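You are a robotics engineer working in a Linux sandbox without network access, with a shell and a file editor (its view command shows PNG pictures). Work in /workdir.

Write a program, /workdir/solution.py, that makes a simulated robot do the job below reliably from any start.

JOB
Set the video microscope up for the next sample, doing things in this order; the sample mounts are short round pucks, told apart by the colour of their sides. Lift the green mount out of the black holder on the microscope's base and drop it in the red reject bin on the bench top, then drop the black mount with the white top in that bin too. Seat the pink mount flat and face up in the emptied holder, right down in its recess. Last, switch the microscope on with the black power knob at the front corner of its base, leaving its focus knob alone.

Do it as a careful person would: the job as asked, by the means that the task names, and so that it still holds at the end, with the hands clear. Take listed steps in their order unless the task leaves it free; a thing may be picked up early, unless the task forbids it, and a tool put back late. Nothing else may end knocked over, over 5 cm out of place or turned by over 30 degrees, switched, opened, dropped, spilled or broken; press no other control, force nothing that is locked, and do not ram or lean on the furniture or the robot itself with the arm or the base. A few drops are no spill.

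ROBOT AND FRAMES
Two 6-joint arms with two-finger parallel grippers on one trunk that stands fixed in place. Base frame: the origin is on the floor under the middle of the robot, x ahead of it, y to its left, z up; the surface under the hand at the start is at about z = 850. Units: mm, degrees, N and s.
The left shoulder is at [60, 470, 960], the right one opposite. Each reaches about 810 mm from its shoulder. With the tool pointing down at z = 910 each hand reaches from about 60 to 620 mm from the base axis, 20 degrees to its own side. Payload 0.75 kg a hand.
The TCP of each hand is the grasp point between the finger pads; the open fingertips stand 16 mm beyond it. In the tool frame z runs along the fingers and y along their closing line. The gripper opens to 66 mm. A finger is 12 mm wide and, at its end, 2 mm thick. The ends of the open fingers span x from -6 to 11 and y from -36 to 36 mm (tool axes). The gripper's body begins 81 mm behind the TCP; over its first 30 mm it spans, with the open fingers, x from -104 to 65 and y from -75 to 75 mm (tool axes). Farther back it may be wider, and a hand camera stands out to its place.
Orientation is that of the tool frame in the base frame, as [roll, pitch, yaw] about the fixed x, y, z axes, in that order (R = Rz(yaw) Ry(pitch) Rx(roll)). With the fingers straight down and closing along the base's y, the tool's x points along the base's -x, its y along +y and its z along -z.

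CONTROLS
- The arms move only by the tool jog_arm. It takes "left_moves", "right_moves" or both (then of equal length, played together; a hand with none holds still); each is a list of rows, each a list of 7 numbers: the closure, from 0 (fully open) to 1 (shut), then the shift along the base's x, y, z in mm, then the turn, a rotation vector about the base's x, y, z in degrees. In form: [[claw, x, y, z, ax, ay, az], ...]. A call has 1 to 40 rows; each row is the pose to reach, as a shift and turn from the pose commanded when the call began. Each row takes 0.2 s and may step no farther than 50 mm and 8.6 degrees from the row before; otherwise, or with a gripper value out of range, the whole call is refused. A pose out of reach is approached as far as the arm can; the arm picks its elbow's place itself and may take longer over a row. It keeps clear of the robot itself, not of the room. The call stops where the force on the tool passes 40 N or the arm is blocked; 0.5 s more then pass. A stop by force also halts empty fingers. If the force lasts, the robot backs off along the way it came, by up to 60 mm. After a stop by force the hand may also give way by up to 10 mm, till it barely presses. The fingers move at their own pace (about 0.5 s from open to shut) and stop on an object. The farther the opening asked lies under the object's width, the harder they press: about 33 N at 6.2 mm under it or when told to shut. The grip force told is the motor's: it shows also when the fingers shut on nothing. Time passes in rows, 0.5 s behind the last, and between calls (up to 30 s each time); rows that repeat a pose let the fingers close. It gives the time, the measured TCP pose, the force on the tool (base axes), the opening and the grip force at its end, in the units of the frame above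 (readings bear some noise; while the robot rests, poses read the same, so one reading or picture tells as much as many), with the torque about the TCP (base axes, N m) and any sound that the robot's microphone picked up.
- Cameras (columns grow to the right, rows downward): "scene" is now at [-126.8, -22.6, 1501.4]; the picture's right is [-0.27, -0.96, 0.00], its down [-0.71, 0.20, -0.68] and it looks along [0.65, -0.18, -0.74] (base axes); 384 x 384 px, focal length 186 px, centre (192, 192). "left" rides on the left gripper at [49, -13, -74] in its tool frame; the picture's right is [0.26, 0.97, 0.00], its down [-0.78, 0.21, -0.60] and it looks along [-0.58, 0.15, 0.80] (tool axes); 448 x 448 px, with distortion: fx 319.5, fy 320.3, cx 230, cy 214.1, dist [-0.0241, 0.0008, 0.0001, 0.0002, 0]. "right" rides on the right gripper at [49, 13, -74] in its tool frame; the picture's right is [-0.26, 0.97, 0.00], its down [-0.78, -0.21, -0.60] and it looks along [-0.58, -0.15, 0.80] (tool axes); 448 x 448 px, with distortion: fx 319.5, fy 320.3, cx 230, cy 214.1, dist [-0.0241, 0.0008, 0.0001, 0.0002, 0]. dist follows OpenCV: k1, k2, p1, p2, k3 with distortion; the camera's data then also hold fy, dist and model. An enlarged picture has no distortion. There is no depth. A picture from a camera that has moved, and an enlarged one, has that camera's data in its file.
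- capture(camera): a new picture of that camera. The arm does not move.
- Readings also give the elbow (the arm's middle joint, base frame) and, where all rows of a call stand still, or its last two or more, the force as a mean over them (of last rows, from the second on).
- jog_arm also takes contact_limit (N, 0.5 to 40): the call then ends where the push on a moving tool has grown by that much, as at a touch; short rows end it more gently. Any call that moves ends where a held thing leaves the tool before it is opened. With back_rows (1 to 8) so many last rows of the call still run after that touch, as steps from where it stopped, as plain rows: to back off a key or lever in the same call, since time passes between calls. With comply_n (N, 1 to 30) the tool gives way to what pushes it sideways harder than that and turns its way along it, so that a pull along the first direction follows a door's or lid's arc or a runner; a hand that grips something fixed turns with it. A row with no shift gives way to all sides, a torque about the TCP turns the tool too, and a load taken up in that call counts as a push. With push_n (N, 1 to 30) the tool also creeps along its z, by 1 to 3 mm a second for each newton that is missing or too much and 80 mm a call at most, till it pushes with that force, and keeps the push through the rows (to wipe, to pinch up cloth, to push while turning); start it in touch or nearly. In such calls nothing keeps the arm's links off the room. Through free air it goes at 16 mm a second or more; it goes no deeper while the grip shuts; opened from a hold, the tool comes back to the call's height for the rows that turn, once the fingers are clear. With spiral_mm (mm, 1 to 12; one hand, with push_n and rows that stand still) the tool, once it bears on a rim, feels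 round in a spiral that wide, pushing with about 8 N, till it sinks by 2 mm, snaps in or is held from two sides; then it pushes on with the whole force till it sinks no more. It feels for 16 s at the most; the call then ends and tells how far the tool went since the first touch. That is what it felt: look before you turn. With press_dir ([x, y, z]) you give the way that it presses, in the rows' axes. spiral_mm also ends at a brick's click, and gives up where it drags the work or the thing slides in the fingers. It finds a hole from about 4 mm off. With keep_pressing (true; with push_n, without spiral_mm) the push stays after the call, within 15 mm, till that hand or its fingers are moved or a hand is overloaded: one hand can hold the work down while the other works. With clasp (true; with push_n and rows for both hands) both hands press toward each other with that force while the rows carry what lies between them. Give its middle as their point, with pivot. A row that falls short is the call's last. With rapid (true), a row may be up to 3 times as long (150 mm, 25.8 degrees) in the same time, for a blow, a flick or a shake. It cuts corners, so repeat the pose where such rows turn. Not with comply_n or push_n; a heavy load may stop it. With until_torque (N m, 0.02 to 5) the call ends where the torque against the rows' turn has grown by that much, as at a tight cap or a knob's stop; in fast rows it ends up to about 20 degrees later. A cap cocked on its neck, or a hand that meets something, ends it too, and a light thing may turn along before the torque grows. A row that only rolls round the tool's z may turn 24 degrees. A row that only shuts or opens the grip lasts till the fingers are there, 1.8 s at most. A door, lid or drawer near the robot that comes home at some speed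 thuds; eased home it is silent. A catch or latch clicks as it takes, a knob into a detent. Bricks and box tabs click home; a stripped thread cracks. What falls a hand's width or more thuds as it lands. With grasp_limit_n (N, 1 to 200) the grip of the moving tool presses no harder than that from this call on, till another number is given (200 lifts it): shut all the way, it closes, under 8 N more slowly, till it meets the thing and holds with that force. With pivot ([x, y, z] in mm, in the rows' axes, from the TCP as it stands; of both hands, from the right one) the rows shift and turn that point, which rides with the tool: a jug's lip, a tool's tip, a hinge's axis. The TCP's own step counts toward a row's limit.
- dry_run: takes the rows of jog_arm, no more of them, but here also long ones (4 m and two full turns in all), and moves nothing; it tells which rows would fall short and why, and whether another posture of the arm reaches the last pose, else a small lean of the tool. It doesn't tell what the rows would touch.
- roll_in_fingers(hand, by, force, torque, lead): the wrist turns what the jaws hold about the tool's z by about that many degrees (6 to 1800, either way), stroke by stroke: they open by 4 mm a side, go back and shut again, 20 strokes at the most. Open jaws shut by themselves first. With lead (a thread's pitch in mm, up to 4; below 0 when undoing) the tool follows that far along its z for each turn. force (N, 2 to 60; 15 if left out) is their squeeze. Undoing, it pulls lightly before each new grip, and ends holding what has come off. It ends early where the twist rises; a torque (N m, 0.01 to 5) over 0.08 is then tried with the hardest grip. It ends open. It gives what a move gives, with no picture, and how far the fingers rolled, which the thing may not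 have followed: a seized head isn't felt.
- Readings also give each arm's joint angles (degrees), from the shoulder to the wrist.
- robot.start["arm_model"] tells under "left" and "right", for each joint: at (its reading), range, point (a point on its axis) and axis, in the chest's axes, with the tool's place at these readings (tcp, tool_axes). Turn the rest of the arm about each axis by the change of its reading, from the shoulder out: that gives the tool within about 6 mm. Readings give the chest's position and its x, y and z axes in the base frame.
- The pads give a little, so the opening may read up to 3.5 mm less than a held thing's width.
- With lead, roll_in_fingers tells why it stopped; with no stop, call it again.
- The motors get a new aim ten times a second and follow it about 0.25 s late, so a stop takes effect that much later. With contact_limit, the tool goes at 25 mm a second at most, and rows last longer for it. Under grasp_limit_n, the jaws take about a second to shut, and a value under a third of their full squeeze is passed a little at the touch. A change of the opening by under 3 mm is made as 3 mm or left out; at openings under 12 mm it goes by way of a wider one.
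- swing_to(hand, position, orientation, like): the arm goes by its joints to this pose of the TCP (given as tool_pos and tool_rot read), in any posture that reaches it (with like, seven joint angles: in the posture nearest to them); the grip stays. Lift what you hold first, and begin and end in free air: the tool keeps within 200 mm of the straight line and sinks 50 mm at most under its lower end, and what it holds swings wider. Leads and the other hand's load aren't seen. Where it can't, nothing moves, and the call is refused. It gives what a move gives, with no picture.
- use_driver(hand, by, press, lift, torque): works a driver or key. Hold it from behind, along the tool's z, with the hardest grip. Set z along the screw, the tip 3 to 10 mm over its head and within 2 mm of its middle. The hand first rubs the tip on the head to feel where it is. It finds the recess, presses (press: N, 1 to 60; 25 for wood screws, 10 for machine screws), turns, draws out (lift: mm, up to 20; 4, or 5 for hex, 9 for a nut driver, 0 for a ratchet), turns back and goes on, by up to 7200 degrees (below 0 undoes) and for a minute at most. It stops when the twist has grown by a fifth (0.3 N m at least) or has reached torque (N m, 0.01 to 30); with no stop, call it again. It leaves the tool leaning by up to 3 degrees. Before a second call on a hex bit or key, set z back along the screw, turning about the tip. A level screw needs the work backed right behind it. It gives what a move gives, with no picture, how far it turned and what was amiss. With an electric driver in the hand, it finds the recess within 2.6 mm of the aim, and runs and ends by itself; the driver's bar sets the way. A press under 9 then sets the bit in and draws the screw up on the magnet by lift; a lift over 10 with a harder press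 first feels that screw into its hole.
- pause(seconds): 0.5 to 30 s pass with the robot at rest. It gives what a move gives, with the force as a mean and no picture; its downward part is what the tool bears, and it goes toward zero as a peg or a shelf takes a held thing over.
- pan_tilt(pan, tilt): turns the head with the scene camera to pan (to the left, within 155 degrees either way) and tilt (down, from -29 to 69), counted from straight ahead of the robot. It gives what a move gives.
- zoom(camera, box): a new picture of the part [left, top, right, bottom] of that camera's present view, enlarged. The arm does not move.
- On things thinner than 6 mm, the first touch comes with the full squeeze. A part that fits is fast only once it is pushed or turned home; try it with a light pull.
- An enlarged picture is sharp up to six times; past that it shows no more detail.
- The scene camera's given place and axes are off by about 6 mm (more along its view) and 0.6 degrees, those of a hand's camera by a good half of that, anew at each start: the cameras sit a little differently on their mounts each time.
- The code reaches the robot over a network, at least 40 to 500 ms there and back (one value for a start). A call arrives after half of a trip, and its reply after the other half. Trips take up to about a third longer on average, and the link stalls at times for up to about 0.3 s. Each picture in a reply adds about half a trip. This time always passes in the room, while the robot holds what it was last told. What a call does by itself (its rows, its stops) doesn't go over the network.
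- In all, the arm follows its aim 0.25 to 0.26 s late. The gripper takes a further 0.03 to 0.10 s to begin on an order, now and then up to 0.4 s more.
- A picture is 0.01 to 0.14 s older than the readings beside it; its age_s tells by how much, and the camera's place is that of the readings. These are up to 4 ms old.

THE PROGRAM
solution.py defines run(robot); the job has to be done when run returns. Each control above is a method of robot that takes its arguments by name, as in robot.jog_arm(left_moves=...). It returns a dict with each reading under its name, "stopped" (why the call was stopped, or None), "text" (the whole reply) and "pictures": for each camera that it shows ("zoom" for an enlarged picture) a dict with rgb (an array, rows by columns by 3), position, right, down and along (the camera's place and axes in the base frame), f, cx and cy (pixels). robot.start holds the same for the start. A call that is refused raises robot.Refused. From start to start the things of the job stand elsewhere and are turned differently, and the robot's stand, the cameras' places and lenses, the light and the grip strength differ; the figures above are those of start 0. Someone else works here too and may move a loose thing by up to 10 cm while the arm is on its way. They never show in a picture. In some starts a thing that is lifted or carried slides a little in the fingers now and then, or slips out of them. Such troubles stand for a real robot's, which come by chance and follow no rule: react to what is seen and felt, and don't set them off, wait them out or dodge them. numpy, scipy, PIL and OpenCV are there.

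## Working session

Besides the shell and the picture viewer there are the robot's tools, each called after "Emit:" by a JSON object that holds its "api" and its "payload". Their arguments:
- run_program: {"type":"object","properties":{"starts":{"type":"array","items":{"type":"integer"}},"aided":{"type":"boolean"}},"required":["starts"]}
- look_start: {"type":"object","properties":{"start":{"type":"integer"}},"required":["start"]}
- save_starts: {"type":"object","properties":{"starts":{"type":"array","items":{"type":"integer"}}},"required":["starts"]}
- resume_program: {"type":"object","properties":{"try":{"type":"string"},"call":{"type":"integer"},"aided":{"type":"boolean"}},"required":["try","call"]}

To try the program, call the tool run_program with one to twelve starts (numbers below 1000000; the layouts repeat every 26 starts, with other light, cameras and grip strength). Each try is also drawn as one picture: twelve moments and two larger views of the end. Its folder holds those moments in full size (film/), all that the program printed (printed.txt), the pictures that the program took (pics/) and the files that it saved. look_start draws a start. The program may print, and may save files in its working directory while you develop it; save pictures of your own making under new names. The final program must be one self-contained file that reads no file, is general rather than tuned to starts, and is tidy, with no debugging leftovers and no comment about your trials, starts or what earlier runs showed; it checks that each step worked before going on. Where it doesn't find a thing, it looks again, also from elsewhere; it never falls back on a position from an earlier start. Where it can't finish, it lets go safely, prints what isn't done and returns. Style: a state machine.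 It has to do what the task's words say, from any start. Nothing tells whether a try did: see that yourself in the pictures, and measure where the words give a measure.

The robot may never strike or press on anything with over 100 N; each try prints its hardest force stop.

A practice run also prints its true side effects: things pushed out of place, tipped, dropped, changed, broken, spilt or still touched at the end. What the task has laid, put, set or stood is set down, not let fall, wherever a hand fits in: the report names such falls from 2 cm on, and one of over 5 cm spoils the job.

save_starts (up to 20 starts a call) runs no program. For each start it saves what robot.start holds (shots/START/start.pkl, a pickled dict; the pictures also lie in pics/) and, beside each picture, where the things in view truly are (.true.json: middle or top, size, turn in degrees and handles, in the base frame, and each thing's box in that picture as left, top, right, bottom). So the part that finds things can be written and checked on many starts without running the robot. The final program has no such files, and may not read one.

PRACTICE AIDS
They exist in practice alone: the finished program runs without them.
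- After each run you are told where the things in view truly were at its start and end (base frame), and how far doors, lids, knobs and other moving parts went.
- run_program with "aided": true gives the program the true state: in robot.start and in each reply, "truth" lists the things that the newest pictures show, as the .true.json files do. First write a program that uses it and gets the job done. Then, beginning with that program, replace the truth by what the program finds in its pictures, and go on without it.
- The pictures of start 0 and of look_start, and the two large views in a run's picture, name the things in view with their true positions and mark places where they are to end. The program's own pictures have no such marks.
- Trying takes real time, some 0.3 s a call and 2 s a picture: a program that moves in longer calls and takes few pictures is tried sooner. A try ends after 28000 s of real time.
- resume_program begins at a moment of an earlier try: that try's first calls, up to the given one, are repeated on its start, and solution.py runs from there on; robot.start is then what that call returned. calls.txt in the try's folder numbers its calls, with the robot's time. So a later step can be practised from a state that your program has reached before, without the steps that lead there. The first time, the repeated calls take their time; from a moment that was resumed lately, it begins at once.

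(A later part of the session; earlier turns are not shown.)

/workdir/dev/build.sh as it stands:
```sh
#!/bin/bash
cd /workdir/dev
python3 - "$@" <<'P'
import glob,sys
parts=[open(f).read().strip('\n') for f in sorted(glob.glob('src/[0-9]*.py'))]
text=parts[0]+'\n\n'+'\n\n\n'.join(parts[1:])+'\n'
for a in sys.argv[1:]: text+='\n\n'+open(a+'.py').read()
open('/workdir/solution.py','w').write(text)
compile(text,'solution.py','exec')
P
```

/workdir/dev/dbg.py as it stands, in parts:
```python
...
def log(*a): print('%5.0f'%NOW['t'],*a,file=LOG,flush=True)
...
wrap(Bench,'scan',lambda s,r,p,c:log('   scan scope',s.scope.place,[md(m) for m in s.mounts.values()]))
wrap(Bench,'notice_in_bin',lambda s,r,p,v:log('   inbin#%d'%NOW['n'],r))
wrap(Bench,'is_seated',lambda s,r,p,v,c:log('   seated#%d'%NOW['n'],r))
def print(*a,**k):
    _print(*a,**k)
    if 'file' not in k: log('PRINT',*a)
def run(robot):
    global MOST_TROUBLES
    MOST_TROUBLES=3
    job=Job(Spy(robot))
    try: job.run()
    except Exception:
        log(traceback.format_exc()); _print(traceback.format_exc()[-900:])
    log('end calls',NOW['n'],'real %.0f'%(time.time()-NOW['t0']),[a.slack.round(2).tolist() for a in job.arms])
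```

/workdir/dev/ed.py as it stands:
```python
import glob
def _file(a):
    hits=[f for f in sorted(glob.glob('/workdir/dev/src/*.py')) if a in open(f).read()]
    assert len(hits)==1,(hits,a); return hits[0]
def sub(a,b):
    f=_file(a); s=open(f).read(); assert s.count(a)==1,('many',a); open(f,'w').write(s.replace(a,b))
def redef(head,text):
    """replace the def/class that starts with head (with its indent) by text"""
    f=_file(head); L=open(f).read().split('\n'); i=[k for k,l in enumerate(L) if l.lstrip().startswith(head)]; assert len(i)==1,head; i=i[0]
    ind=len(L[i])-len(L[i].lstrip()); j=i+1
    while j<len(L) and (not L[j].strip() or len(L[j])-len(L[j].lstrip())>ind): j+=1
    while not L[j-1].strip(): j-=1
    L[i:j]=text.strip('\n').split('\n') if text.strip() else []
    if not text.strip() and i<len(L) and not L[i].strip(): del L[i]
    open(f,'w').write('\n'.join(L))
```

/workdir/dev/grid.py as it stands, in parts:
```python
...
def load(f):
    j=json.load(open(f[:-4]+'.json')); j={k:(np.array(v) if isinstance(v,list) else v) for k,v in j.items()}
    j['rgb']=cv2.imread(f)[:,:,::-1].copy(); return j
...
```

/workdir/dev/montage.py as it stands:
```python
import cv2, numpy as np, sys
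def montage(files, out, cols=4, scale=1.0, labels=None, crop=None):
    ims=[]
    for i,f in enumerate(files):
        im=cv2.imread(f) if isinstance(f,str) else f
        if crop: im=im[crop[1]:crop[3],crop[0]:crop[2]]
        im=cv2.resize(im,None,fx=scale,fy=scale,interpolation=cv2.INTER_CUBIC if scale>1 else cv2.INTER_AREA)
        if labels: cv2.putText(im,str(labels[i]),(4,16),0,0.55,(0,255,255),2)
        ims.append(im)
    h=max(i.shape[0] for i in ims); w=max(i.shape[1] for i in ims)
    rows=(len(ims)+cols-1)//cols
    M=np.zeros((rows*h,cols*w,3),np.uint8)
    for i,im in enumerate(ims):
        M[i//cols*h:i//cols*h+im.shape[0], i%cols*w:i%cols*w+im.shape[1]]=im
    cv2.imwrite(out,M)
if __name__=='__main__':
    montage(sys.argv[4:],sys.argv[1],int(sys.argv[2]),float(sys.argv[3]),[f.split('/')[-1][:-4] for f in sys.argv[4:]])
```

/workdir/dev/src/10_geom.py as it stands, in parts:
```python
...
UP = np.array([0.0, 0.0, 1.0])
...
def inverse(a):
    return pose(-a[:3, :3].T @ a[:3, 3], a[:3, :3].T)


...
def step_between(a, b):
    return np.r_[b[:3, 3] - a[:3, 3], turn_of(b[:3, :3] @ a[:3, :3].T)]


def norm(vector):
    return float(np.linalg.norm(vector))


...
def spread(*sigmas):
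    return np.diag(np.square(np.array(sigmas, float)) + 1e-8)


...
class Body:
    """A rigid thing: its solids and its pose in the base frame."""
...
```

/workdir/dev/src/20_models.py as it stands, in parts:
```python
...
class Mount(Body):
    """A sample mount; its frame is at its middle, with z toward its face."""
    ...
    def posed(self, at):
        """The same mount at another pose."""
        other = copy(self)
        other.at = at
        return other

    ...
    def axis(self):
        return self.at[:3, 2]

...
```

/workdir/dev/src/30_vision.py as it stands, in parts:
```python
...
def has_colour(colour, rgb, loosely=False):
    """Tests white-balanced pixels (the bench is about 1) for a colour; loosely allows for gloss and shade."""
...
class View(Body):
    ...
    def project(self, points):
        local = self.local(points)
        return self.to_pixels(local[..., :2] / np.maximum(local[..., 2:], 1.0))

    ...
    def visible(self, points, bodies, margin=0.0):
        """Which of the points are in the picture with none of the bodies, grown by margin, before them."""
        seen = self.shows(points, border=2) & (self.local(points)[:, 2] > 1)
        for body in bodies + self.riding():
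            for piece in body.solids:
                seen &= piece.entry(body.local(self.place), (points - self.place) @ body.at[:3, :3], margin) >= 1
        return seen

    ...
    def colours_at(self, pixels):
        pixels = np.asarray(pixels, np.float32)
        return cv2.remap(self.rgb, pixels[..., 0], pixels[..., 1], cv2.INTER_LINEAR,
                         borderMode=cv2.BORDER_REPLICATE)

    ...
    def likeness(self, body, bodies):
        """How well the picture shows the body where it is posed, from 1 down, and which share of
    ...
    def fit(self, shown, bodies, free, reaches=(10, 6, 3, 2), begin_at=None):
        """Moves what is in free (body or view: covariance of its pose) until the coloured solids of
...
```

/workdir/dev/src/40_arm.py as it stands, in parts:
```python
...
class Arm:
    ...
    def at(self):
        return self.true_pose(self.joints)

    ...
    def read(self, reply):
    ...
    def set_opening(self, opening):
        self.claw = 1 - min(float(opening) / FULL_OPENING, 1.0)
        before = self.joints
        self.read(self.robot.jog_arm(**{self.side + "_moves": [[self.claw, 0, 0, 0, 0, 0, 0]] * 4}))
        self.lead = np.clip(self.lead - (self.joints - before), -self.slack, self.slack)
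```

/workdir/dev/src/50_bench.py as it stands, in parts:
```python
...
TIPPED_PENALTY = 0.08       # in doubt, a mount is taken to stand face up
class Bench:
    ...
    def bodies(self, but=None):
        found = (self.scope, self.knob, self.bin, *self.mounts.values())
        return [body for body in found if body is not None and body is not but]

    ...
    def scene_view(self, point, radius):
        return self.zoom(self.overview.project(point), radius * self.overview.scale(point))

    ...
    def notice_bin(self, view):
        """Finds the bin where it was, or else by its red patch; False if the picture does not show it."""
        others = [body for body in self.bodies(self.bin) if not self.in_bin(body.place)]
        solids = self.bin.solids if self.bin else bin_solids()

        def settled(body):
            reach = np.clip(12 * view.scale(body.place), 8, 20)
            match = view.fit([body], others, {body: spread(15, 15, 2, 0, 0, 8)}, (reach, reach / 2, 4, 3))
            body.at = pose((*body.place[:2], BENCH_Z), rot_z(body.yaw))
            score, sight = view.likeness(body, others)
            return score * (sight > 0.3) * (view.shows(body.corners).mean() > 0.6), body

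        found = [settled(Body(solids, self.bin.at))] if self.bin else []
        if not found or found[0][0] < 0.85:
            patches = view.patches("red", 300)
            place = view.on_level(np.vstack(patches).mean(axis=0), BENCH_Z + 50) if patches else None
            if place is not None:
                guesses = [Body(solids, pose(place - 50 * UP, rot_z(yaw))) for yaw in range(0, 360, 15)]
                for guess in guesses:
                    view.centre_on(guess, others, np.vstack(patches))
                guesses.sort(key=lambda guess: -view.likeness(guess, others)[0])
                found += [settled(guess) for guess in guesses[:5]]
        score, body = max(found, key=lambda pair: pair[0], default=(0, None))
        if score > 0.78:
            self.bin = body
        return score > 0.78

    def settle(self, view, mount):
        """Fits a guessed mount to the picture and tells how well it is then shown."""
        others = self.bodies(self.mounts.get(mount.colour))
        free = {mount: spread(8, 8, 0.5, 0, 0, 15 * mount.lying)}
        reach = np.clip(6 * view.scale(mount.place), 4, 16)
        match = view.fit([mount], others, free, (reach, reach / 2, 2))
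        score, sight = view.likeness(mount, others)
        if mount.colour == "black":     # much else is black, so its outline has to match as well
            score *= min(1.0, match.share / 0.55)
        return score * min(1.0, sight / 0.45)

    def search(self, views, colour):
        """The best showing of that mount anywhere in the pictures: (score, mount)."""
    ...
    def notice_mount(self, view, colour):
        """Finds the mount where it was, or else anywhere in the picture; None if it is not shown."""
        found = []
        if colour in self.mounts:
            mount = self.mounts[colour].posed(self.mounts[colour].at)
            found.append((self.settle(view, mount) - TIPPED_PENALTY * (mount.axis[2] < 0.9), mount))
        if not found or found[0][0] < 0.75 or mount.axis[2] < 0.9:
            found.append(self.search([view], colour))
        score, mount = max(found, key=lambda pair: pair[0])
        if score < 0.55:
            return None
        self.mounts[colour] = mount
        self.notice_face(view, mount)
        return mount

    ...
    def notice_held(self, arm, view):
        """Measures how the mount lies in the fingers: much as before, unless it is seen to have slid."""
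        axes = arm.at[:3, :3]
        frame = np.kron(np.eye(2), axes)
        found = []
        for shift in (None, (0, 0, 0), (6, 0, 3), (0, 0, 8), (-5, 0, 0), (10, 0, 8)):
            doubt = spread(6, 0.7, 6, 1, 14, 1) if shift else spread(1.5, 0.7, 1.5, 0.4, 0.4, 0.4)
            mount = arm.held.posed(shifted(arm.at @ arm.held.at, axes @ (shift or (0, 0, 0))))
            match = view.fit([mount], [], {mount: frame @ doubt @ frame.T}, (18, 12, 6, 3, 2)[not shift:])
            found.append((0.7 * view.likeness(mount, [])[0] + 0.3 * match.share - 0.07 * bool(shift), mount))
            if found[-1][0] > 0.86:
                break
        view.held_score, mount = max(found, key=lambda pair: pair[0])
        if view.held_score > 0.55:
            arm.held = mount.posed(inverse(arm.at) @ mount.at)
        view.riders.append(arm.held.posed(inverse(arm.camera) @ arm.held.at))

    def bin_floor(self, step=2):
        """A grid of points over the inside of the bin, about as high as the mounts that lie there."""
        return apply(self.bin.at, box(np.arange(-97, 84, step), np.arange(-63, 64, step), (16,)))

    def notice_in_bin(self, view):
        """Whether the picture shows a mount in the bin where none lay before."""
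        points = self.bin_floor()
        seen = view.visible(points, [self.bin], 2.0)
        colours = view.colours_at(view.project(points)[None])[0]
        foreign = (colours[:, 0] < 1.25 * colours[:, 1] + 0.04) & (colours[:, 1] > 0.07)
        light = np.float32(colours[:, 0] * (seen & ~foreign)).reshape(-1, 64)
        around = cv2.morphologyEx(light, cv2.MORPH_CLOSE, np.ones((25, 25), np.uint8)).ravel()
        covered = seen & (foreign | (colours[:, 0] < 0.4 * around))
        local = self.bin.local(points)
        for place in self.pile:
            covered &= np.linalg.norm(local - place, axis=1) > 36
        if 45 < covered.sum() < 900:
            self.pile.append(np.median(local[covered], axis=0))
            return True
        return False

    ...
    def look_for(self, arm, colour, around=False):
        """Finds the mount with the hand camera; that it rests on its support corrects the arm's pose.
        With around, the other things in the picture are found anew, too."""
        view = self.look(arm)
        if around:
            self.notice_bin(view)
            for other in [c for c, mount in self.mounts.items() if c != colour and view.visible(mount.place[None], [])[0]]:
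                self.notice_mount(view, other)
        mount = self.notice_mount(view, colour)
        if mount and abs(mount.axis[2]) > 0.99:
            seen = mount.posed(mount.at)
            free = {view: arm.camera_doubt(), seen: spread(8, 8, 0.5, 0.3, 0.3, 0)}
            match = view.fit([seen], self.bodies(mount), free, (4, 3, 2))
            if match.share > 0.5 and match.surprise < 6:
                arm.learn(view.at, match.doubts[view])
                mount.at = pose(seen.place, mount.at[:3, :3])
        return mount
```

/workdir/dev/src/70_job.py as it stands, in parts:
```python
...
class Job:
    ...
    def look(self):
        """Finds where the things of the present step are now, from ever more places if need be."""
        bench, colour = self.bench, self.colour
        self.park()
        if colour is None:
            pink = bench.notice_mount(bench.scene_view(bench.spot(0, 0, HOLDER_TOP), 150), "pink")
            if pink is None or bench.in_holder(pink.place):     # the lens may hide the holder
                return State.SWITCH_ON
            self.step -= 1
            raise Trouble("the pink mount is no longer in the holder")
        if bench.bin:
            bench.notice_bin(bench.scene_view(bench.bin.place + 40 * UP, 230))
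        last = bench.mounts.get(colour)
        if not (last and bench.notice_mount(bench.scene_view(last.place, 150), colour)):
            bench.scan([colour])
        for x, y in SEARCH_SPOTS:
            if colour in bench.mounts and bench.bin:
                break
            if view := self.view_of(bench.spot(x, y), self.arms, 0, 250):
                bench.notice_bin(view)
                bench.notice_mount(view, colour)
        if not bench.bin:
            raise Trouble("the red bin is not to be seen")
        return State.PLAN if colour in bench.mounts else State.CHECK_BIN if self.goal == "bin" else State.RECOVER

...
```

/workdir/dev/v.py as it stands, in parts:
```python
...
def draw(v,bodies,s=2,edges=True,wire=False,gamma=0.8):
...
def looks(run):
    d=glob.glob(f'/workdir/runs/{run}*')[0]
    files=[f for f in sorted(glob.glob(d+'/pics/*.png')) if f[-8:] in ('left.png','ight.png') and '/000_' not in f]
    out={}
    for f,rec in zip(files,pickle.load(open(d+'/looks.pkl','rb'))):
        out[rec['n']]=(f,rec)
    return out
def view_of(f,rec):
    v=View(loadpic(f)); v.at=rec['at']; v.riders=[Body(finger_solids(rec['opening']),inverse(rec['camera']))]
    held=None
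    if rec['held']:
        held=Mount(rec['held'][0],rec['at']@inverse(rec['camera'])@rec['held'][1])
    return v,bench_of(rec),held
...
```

```bash
cd /workdir/dev; python3 - <<'P'
from ed import *
sub('''    def settle(self, view, mount):''','''    def settle(self, view, mount, known=False):''')
sub('''            score *= min(1.0, match.share / 0.55)''','''            score *= min(1.0, match.share / (0.2 if known else 0.55))''')
sub('''self.settle(view, mount) - TIPPED_PENALTY * (mount.axis[2] < 0.9)''','''self.settle(view, mount, known=True) - TIPPED_PENALTY * (mount.axis[2] < 0.9)''')
sub('''        score, body = max(found, key=lambda pair: pair[0], default=(0, None))
        if score > 0.78:''','''        score, body = max(found, key=lambda pair: pair[0] + 0.05 * (pair is known), default=(0, None))
        if score > 0.78:''')
sub('''        found = [settled(Body(solids, self.bin.at))] if self.bin else []
        if not found or found[0][0] < 0.85:''','''        known = self.bin and settled(Body(solids, self.bin.at))
        found = [known] if known else []
        if not known or known[0] < 0.85:''')
sub('''        if around:
            self.notice_bin(view)
''','''        if around:
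            self.notice_bin(self.scene_view(self.bin.place + 40 * UP, 230))
''')
sub('''                bench.notice_bin(view)
                bench.notice_mount(view, colour)''','''                bench.bin or bench.notice_bin(view)
                bench.notice_mount(view, colour)''')
sub('''            bench.notice_bin(view)
            if bench.notice_in_bin(view):''','''            if bench.notice_in_bin(view, colour):''')
redef('def notice_in_bin(','''    def notice_in_bin(self, view, colour):
        """Whether the picture shows that mount in the bin, as a patch that is not red where none lay before."""
        view.fit([self.bin], self.bodies(), {view: spread(5, 5, 2, 0.5, 0.5, 1)}, (12, 6, 3))
        points = self.bin_floor()
        seen = view.visible(points, [self.bin], 2.0)
        colours = view.colours_at(view.project(points)[None])[0]
        foreign = (colours[:, 0] < 1.25 * colours[:, 1] + 0.04) & (colours[:, 1] > 0.07)
        light = np.float32(colours[:, 0] * (seen & ~foreign)).reshape(-1, 64)
        around = cv2.morphologyEx(light, cv2.MORPH_CLOSE, np.ones((25, 25), np.uint8)).ravel()
        covered = seen & (foreign | (colours[:, 0] < 0.4 * around))
        local, green = self.bin.local(points), seen & has_colour("green", colours)
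        earlier = self.pile + ([np.median(local[green], axis=0)] if colour != "green" and green.sum() > 8 else [])
        for place in earlier:
            covered &= np.linalg.norm(local - place, axis=1) > 36
        if 45 < covered.sum() < 900:
            self.pile.append(np.median(local[covered], axis=0))
            return True
        return False
''')
P
cat t24.py
```

```text
exec(open('/workdir/dev/v.py').read())
import re
for d in sorted(glob.glob('/workdir/runs/01[23]_*')):
    run=d.split('/')[-1]; L=looks(run); step=0; out=run; pile=[]
    for l in open(d+'/log.txt'):
        m=re.search(r'== \w+ call \d+ step (\d)',l)
        if m: step=int(m[1])
        m=re.search(r'inbin#(\d+)',l)
        if m:
            v,B,h=view_of(*L[int(m[1])]); B.notice_bin(v); B.pile=pile[:1]; r=B.notice_in_bin(v)
            again=B.notice_in_bin(v)
            if step==0 and not pile: pile=B.pile
            out+=' %s%s:%d%s'%('GB'[step],m[1],r,'!'*again)
    print(out)
```

```bash
cd /workdir/dev; cat > t24.py <<'P'
exec(open('/workdir/dev/v.py').read())
import re
for d in sorted(glob.glob('/workdir/runs/01[45]_*')):
    run=d.split('/')[-1]; L=looks(run); step=0; out=run; pile=[]; first=L[min(L)][1]['bin']
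    for l in open(d+'/log.txt'):
        m=re.search(r'== \w+ call \d+ step (\d)',l)
        if m: step=int(m[1])
        m=re.search(r'inbin#(\d+)',l)
        if m:
            def go(c,p):
                v,B,h=view_of(*L[int(m[1])]); B.bin.at=first; B.pile=list(p); return B.notice_in_bin(v,c),B.pile
            r,p=go(('green','black')[step],pile[:1]*step)
            if step==0 and not pile: pile=p
            fp=step==0 and (go('black',[])[0]*'?'+go('black',p)[0]*'!')
            out+=' %s%s:%d%s'%('GB'[step],m[1],r,fp or '')
    print(out)
P
python3 t24.py
```

```text
014_start10
014_start11
014_start12 G99:1?! B139:1
014_start14 G103:1 B133:1
014_start15 G62:1?! B93:1
014_start16 G65:1? B96:1
014_start17 G66:1? B102:0 B105:1
014_start18 G65:1? B95:1
014_start8 G110:1?! B149:1
014_start9 G65:1?! B96:1
015_start11 G115:1 B186:1
015_start13 G66:1?! B98:1
015_start15 G62:1? B95:1
015_start19 G101:1?
015_start20 G98:1 B128:1 B131:1
015_start21 G104:1?! B137:1
015_start22 G101:1? B130:1
015_start23 G64:1 B94:1
015_start24 G66:1? B99:1
015_start25 G67:1 G71:0 G75:0 B118:0
015_start3 G63:1? B100:1
015_start7 G62:1 B96:1
```

```bash
cd /workdir/dev; cat > t31.py <<'P'
exec(open('/workdir/dev/v.py').read())
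ims=[];lab=[]
for a in sys.argv[1:]:
    run,n=a.split(':'); L=looks(run); v,B,h=view_of(*L[int(n)]); B.bin.at=L[min(L)][1]['bin']; a0=v.at
    v.fit([B.bin], B.bodies(), {v: spread(5, 5, 2, 0.5, 0.5, 1)}, (12, 6, 3)); print(a,step_between(a0,v.at))
    points=B.bin_floor(); seen=v.visible(points,[B.bin],2.); colours=v.colours_at(v.project(points)[None])[0]
    foreign=(colours[:,0]<1.25*colours[:,1]+.04)&(colours[:,1]>.07)
    light=np.float32(colours[:,0]*(seen&~foreign)).reshape(-1,64); around=cv2.morphologyEx(light,cv2.MORPH_CLOSE,np.ones((25,25),np.uint8)).ravel()
    dark=seen&~foreign&(colours[:,0]<.4*around)
    im=draw(v,[B.bin],1.)
    for u in v.project(points[seen&foreign]): cv2.circle(im,tuple(u.round().astype(int).tolist()),0,(255,255,0),-1)
    for u in v.project(points[dark]): cv2.circle(im,tuple(u.round().astype(int).tolist()),0,(0,255,255),-1)
    ims.append(im[:300]);lab.append(a[9:])
montage(ims,'m.png',3,labels=lab)
P
python3 t31.py 014_start12:99 014_start15:62 014_start8:110 014_start16:65 015_start21:104 015_start13:66
```

```text
014_start12:99 [ 6.1 -1.2 -1.3 -0.7  0.2  1.8]
014_start15:62 [ 2.9  1.7 -2.7 -0.1 -0.3  0.6]
014_start8:110 [-1.   4.6 -5.  -0.4  0.5 -0.2]
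014_start16:65 [ 3.3  2.1 -5.6 -0.4  0.7 -0. ]
015_start21:104 [-0.1  4.9 -5.8 -0.4  0.5 -0.2]
015_start13:66 [ 3.   2.8 -4.3 -0.1  0.8 -0.5]
```

View /workdir/dev/m.png

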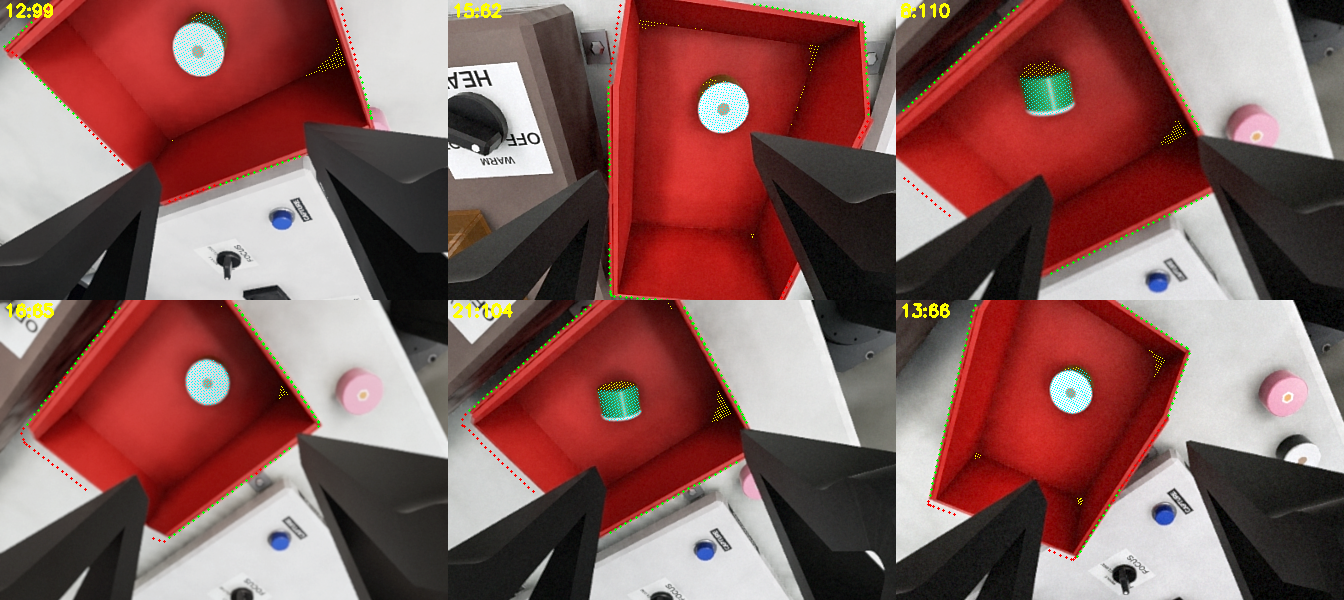

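```bash
cd /workdir/dev; python3 - <<'P'
from ed import *
redef('def notice_in_bin(','''    def notice_in_bin(self, view, colour):
        """Whether the picture shows that mount in the bin: a broad patch, dark or not red, where none lay before."""
        points = self.bin_floor()
        seen = view.visible(points, [self.bin], 2.0)
        colours = view.colours_at(view.project(points)[None])[0]
        foreign = (colours[:, 0] < 1.25 * colours[:, 1] + 0.04) & (colours[:, 1] > 0.07)
        light = np.float32(colours[:, 0] * (seen & ~foreign)).reshape(-1, 64)
        around = cv2.morphologyEx(light, cv2.MORPH_CLOSE, np.ones((25, 25), np.uint8)).ravel()
        covered = np.uint8(seen & (foreign | (colours[:, 0] < 0.4 * around))).reshape(-1, 64)
        covered = cv2.morphologyEx(covered, cv2.MORPH_CLOSE, np.ones((3, 3), np.uint8))
        disc = cv2.getStructuringElement(cv2.MORPH_ELLIPSE, (9, 9))
        covered = cv2.morphologyEx(covered, cv2.MORPH_OPEN, disc, borderValue=0).ravel() > 0
        local, green = self.bin.local(points), seen & has_colour("green", colours)
        earlier = self.pile + ([np.median(local[green], axis=0)] if colour != "green" and green.sum() > 8 else [])
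        for place in earlier:
            covered &= np.linalg.norm(local - place, axis=1) > 36
        if 45 < covered.sum() < 900:
            self.pile.append(np.median(local[covered], axis=0))
            return True
        return False
''')
P
python3 t24.py
```

```text
014_start10
014_start11
014_start12 G99:1? B139:0
014_start14 G103:1 B133:1
014_start15 G62:1? B93:1
014_start16 G65:1? B96:1
014_start17 G66:1? B102:1 B105:1
014_start18 G65:1? B95:1
014_start8 G110:1 B149:1
014_start9 G65:1 B96:1
015_start11 G115:0 B186:1
015_start13 G66:1? B98:1
015_start15 G62:1? B95:1
015_start19 G101:1?
015_start20 G98:1 B128:1 B131:1
015_start21 G104:1 B137:1
015_start22 G101:1? B130:1
015_start23 G64:1 B94:1
015_start24 G66:1? B99:1
015_start25 G67:1 G71:0 G75:0 B118:0
015_start3 G63:1? B100:1
015_start7 G62:1 B96:1
```

```bash
cd /workdir/dev; sed -i 's/^    v.fit(\[B.bin\].*$//' t31.py; python3 t31.py 014_start12:139 015_start11:115 015_start11:186
```

```text
(no output)
```

View /workdir/dev/m.png

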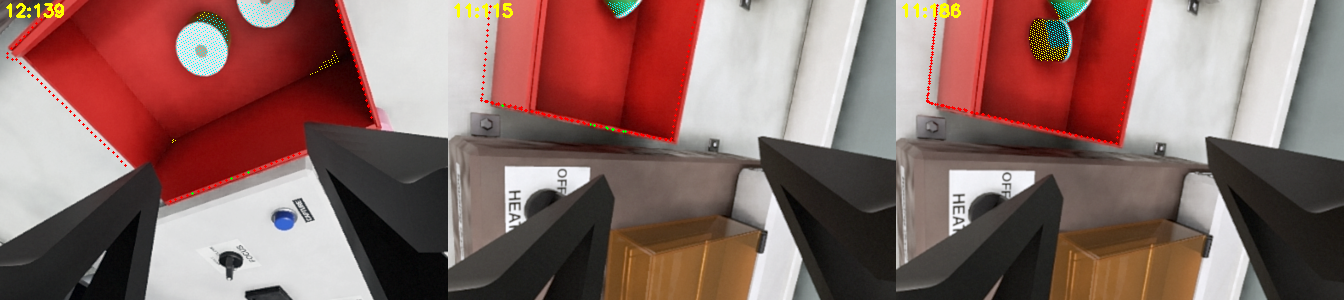

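```bash
cd /workdir/dev; python3 - <<'P'
import glob,re,numpy as np
for d in sorted(glob.glob('/workdir/runs/01[2345]_*')):
    prev=None; out=''
    for l in open(d+'/log.txt'):
        if 'open' in l and '-> 3' in l: prev=None
        m=re.search(r'look#(\d+).*held ([\d.]+) \[([^\]]*)\]',l)
        if m:
            p=np.array(m[3].split(),float)
            if prev is not None and np.linalg.norm(p-prev)>2.5: out+=' #%s %s(%s)'%(m[1],np.round(p-prev,1),m[2])
            elif float(m[2])<.55: out+=' #%s low%s'%(m[1],m[2])
            prev=p
        if 'slipped' in l: out+=' SLIP'
    if out: print(d[-11:],out)
P
grep -il 'slid\|slip' /workdir/runs/01*/printed.txt /workdir/runs/01*/calls.txt | head; ls /workdir/runs/015_start11; head -c 600 /workdir/runs/015_start11/calls.txt
```

```text
/012_start6  #58 [2.  0.1 3.2](0.81)
013_start13  #87 low0.51 #155 [-5.6  0.1  7.6](0.73)
013_start19  #127 [-2.4 -1.2 13.3](0.79)
/013_start2  #239 [-7.1 -0.5 10.5](0.79)
/013_start3  #96 low0.22 #100 low0.16
/013_start4  #95 low0.28 #155 [-4.4 -0.2  6.4](0.82) #158 [ 4.4  0.  -5.5](0.93) #164 [-7.8 -0.2  9.2](0.81)
/013_start5  #89 [-0.7 -0.8  7.9](0.82) #123 [-1.1  0.5  3. ](0.86)
/013_start7  #87 low0.22
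014_start11  #204 [1.7 0.2 1.9](0.97)
014_start14  #92 [-0.2 -0.7  2.7](0.81) #178 [-10.8   0.   12. ](0.84)
014_start15  #86 low0.26 #133 [-9.1 -0.3 12.2](0.81)
014_start16  #135 [-7.  -0.2  9.2](0.79)
014_start17  #89 low0.43 #93 low0.39 #138 [-7.6  0.  10.4](0.77)
014_start18  #88 low0.43
/014_start8  #196 [-6.9  0.2  9.3](0.75)
/014_start9  #134 [-6.1  0.   8.8](0.81)
015_start11  #107 low0.53 #224 [-6.5 -0.3  7.3](0.73)
015_start13  #136 [-6.7 -0.4  9.9](0.75)
015_start15  #88 low0.26 #134 [-10.2  -0.1  12.7](0.82)
015_start20  #121 [-0.7 -0.4  6.7](0.78) #168 [-7.2  0.  10.4](0.77)
015_start21  #176 [-8.   0.2  9.7](0.75)
015_start22  #199 [-7.2  0.3  9.6](0.81)
015_start24  #91 low0.22 #141 [-7.7  0.2  8.5](0.78)
015_start25  #105 low0.39 #109 low0.39 #161 [-7.2  0.   9.7](0.77)
/015_start3  #87 low0.14 #91 low0.10
calls.txt
film
film.png
log.txt
looks.pkl
pics
printed.txt
snaps.pkl
solution.py
1 3.9 s jog_arm
2 6.5 s jog_arm
3 8.0 s pan_tilt
4 9.3 s pause
5 9.6 s capture
6 10.1 s zoom
7 10.6 s zoom
8 11.5 s zoom
9 12.0 s zoom
10 12.5 s zoom
11 16.4 s jog_arm
12 20.3 s jog_arm
13 21.6 s pause
14 21.9 s capture
15 25.1 s jog_arm
16 26.4 s pause
17 26.7 s capture
18 30.9 s jog_arm
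19 32.2 s pause
20 32.5 s capture
21 34.5 s jog_arm
22 39.1 s jog_arm
23 43.6 s jog_arm
24 44.9 s pause
25 45.2 s capture
26 48.4 s jog_arm
27 49.7 s pause
28 50.0 s capture
29 53.5 s jog_arm
30 54.8 s pause
31 55.1 s capture
32 61.0 s jog_arm
33 61.3 s zoom
34 61.9 s zoom
35 62.5 s zoom
36 69.2 s jog_arm
37 
```

```bash
cd /workdir/dev; python3 - <<'P'
from ed import *
sub('''match = view.fit([mount], [], {mount: frame''','''match = view.fit([mount], [self.scope], {mount: frame''')
sub('''0.7 * view.likeness(mount, [])[0] + 0.3''','''0.7 * view.likeness(mount, [self.scope])[0] + 0.3''')
P
cat > t32.py <<'P'
exec(open('/workdir/dev/v.py').read())
ims=[];lab=[]
for a in sys.argv[1:]:
    run,n=a.split(':'); L=looks(run); ks=sorted(L); n=int(n); prev=L[ks[ks.index(n)-1]][1]; rec=L[n][1]
    v,B,h=view_of(*L[n])
    class A: pass
    arm=A(); arm.camera=rec['camera']; arm.at=rec['at']@inverse(arm.camera); arm.held=Mount(*prev['held']); p0=arm.held.place
    B.notice_held(arm,v); print(a,arm.held.place-p0,'%.2f'%v.held_score)
    v.riders.pop(); ims.append(draw(v,[B.scope,arm.held.posed(arm.at@arm.held.at)],1.)[:300]); lab.append(a[9:])
montage(ims,'m.png',3,labels=lab)
P
python3 t32.py 014_start14:178 014_start15:133 014_start16:135 015_start11:224 015_start20:121 015_start25:161
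```

```text
014_start14:178 [ 0.2 -0.  -0.2] 0.92
014_start15:133 [ 0.6 -0.1 -0.9] 0.93
014_start16:135 [ 0.6 -0.  -0.8] 0.93
015_start11:224 [-0.3 -0.  -1.1] 0.82
015_start20:121 [-0.7 -0.4  6.7] 0.78
015_start25:161 [ 0.6 -0.2 -0.8] 0.89
```

View /workdir/dev/m.png

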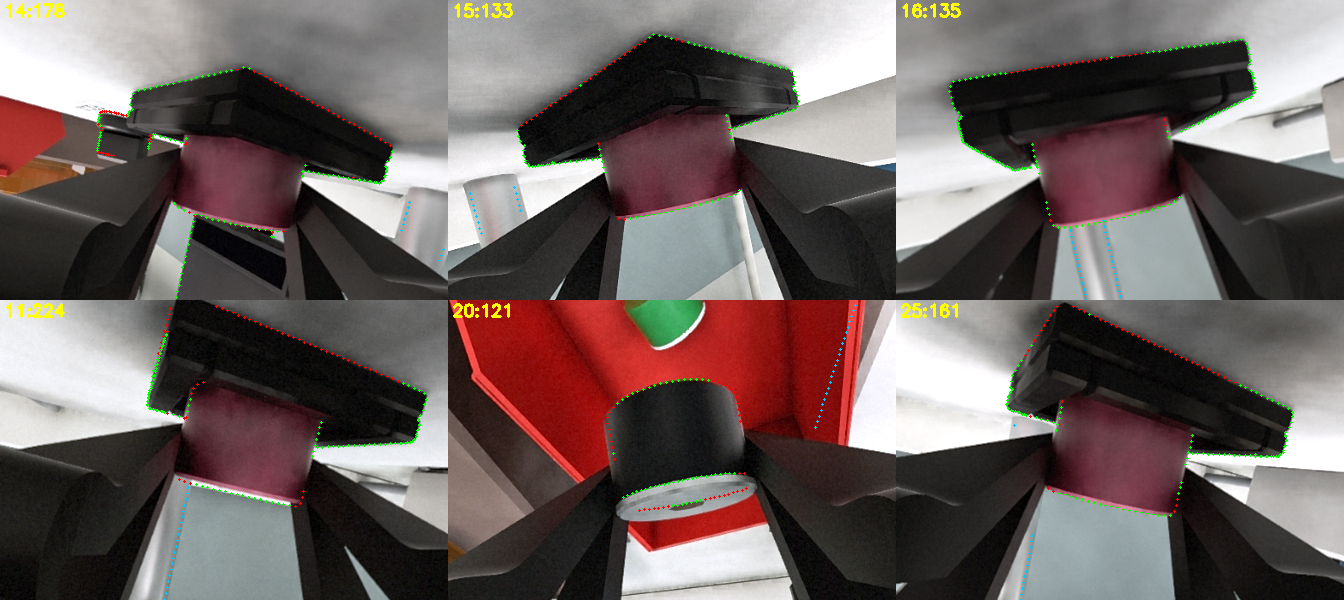

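```bash
cd /workdir/dev; cat > inj.py <<'P'

# ---- fault injection (development only) ----
import os
_follow=Arm.follow
INJ={}
PLAN={0:('pink',0.0,0),1:('pink',0.1,90),2:('pink',0.3,160),4:('green',0.25,0),5:('black',0.3,90),6:('green',0.0,0),9:('pink',0.8,0),12:('pink',0.0,160),16:('green',0.5,90),18:('pink',1.0,60)}
def follow(self,path,speed=30.0,**k):
    if 'plan' not in INJ:
        sums={int(n):s for n,s in SUMS.items()}; me=self.robot.start['left_tool_pos']+self.robot.start['right_tool_pos']
        n=min(sums,key=lambda n:norm(np.array(sums[n])-me)); INJ['plan']=PLAN.get(n); log('INJECT plan',n,INJ['plan'])
    plan=INJ['plan']
    if plan and self.held and self.held.colour==plan[0] and speed==22.0:
        INJ['plan']=None; cut=path[:int(len(path)*plan[1])]
        if cut: _follow(self,cut,speed)
        q=self.joints.copy()
        if plan[2]:
            r=q.copy(); r[5]+=plan[2]*(-1 if q[5]>0 else 1); _follow(self,list(np.linspace(q,r,20)),30.)
        log('INJECT drop at',self.at[:3,3]); self.set_opening(50); self.set_opening(0)
        if plan[2]: _follow(self,list(np.linspace(self.joints,q,20)),30.)
        return 'the held thing left the tool'
    return _follow(self,path,speed,**k)
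Arm.follow=follow
_run=run
def run(robot):
    _run(robot)
P
python3 - <<'P'
import pickle
S={}
for n in range(26):
    s=pickle.load(open(f'/workdir/shots/{n}/start.pkl','rb')); S[n]=[float(x) for x in list(s['left_tool_pos'])+list(s['right_tool_pos'])]
print(len({tuple(v) for v in S.values()}), type(s['left_tool_pos']))
open('inj.py','a').write('SUMS=%r\n'%S)
P
sed -i "s/me=self.robot.start\['left_tool_pos'\]+self.robot.start\['right_tool_pos'\]/me=np.r_[self.robot.start['left_tool_pos'],self.robot.start['right_tool_pos']]/" inj.py
sed -i "s/wrap(Bench,'notice_in_bin',lambda s,r,p,v:/wrap(Bench,'notice_in_bin',lambda s,r,p,v,c:/; s/MOST_TROUBLES=3/MOST_TROUBLES=5/" dbg.py; ./build.sh dbg inj
```

```text
26 <class 'list'>
```

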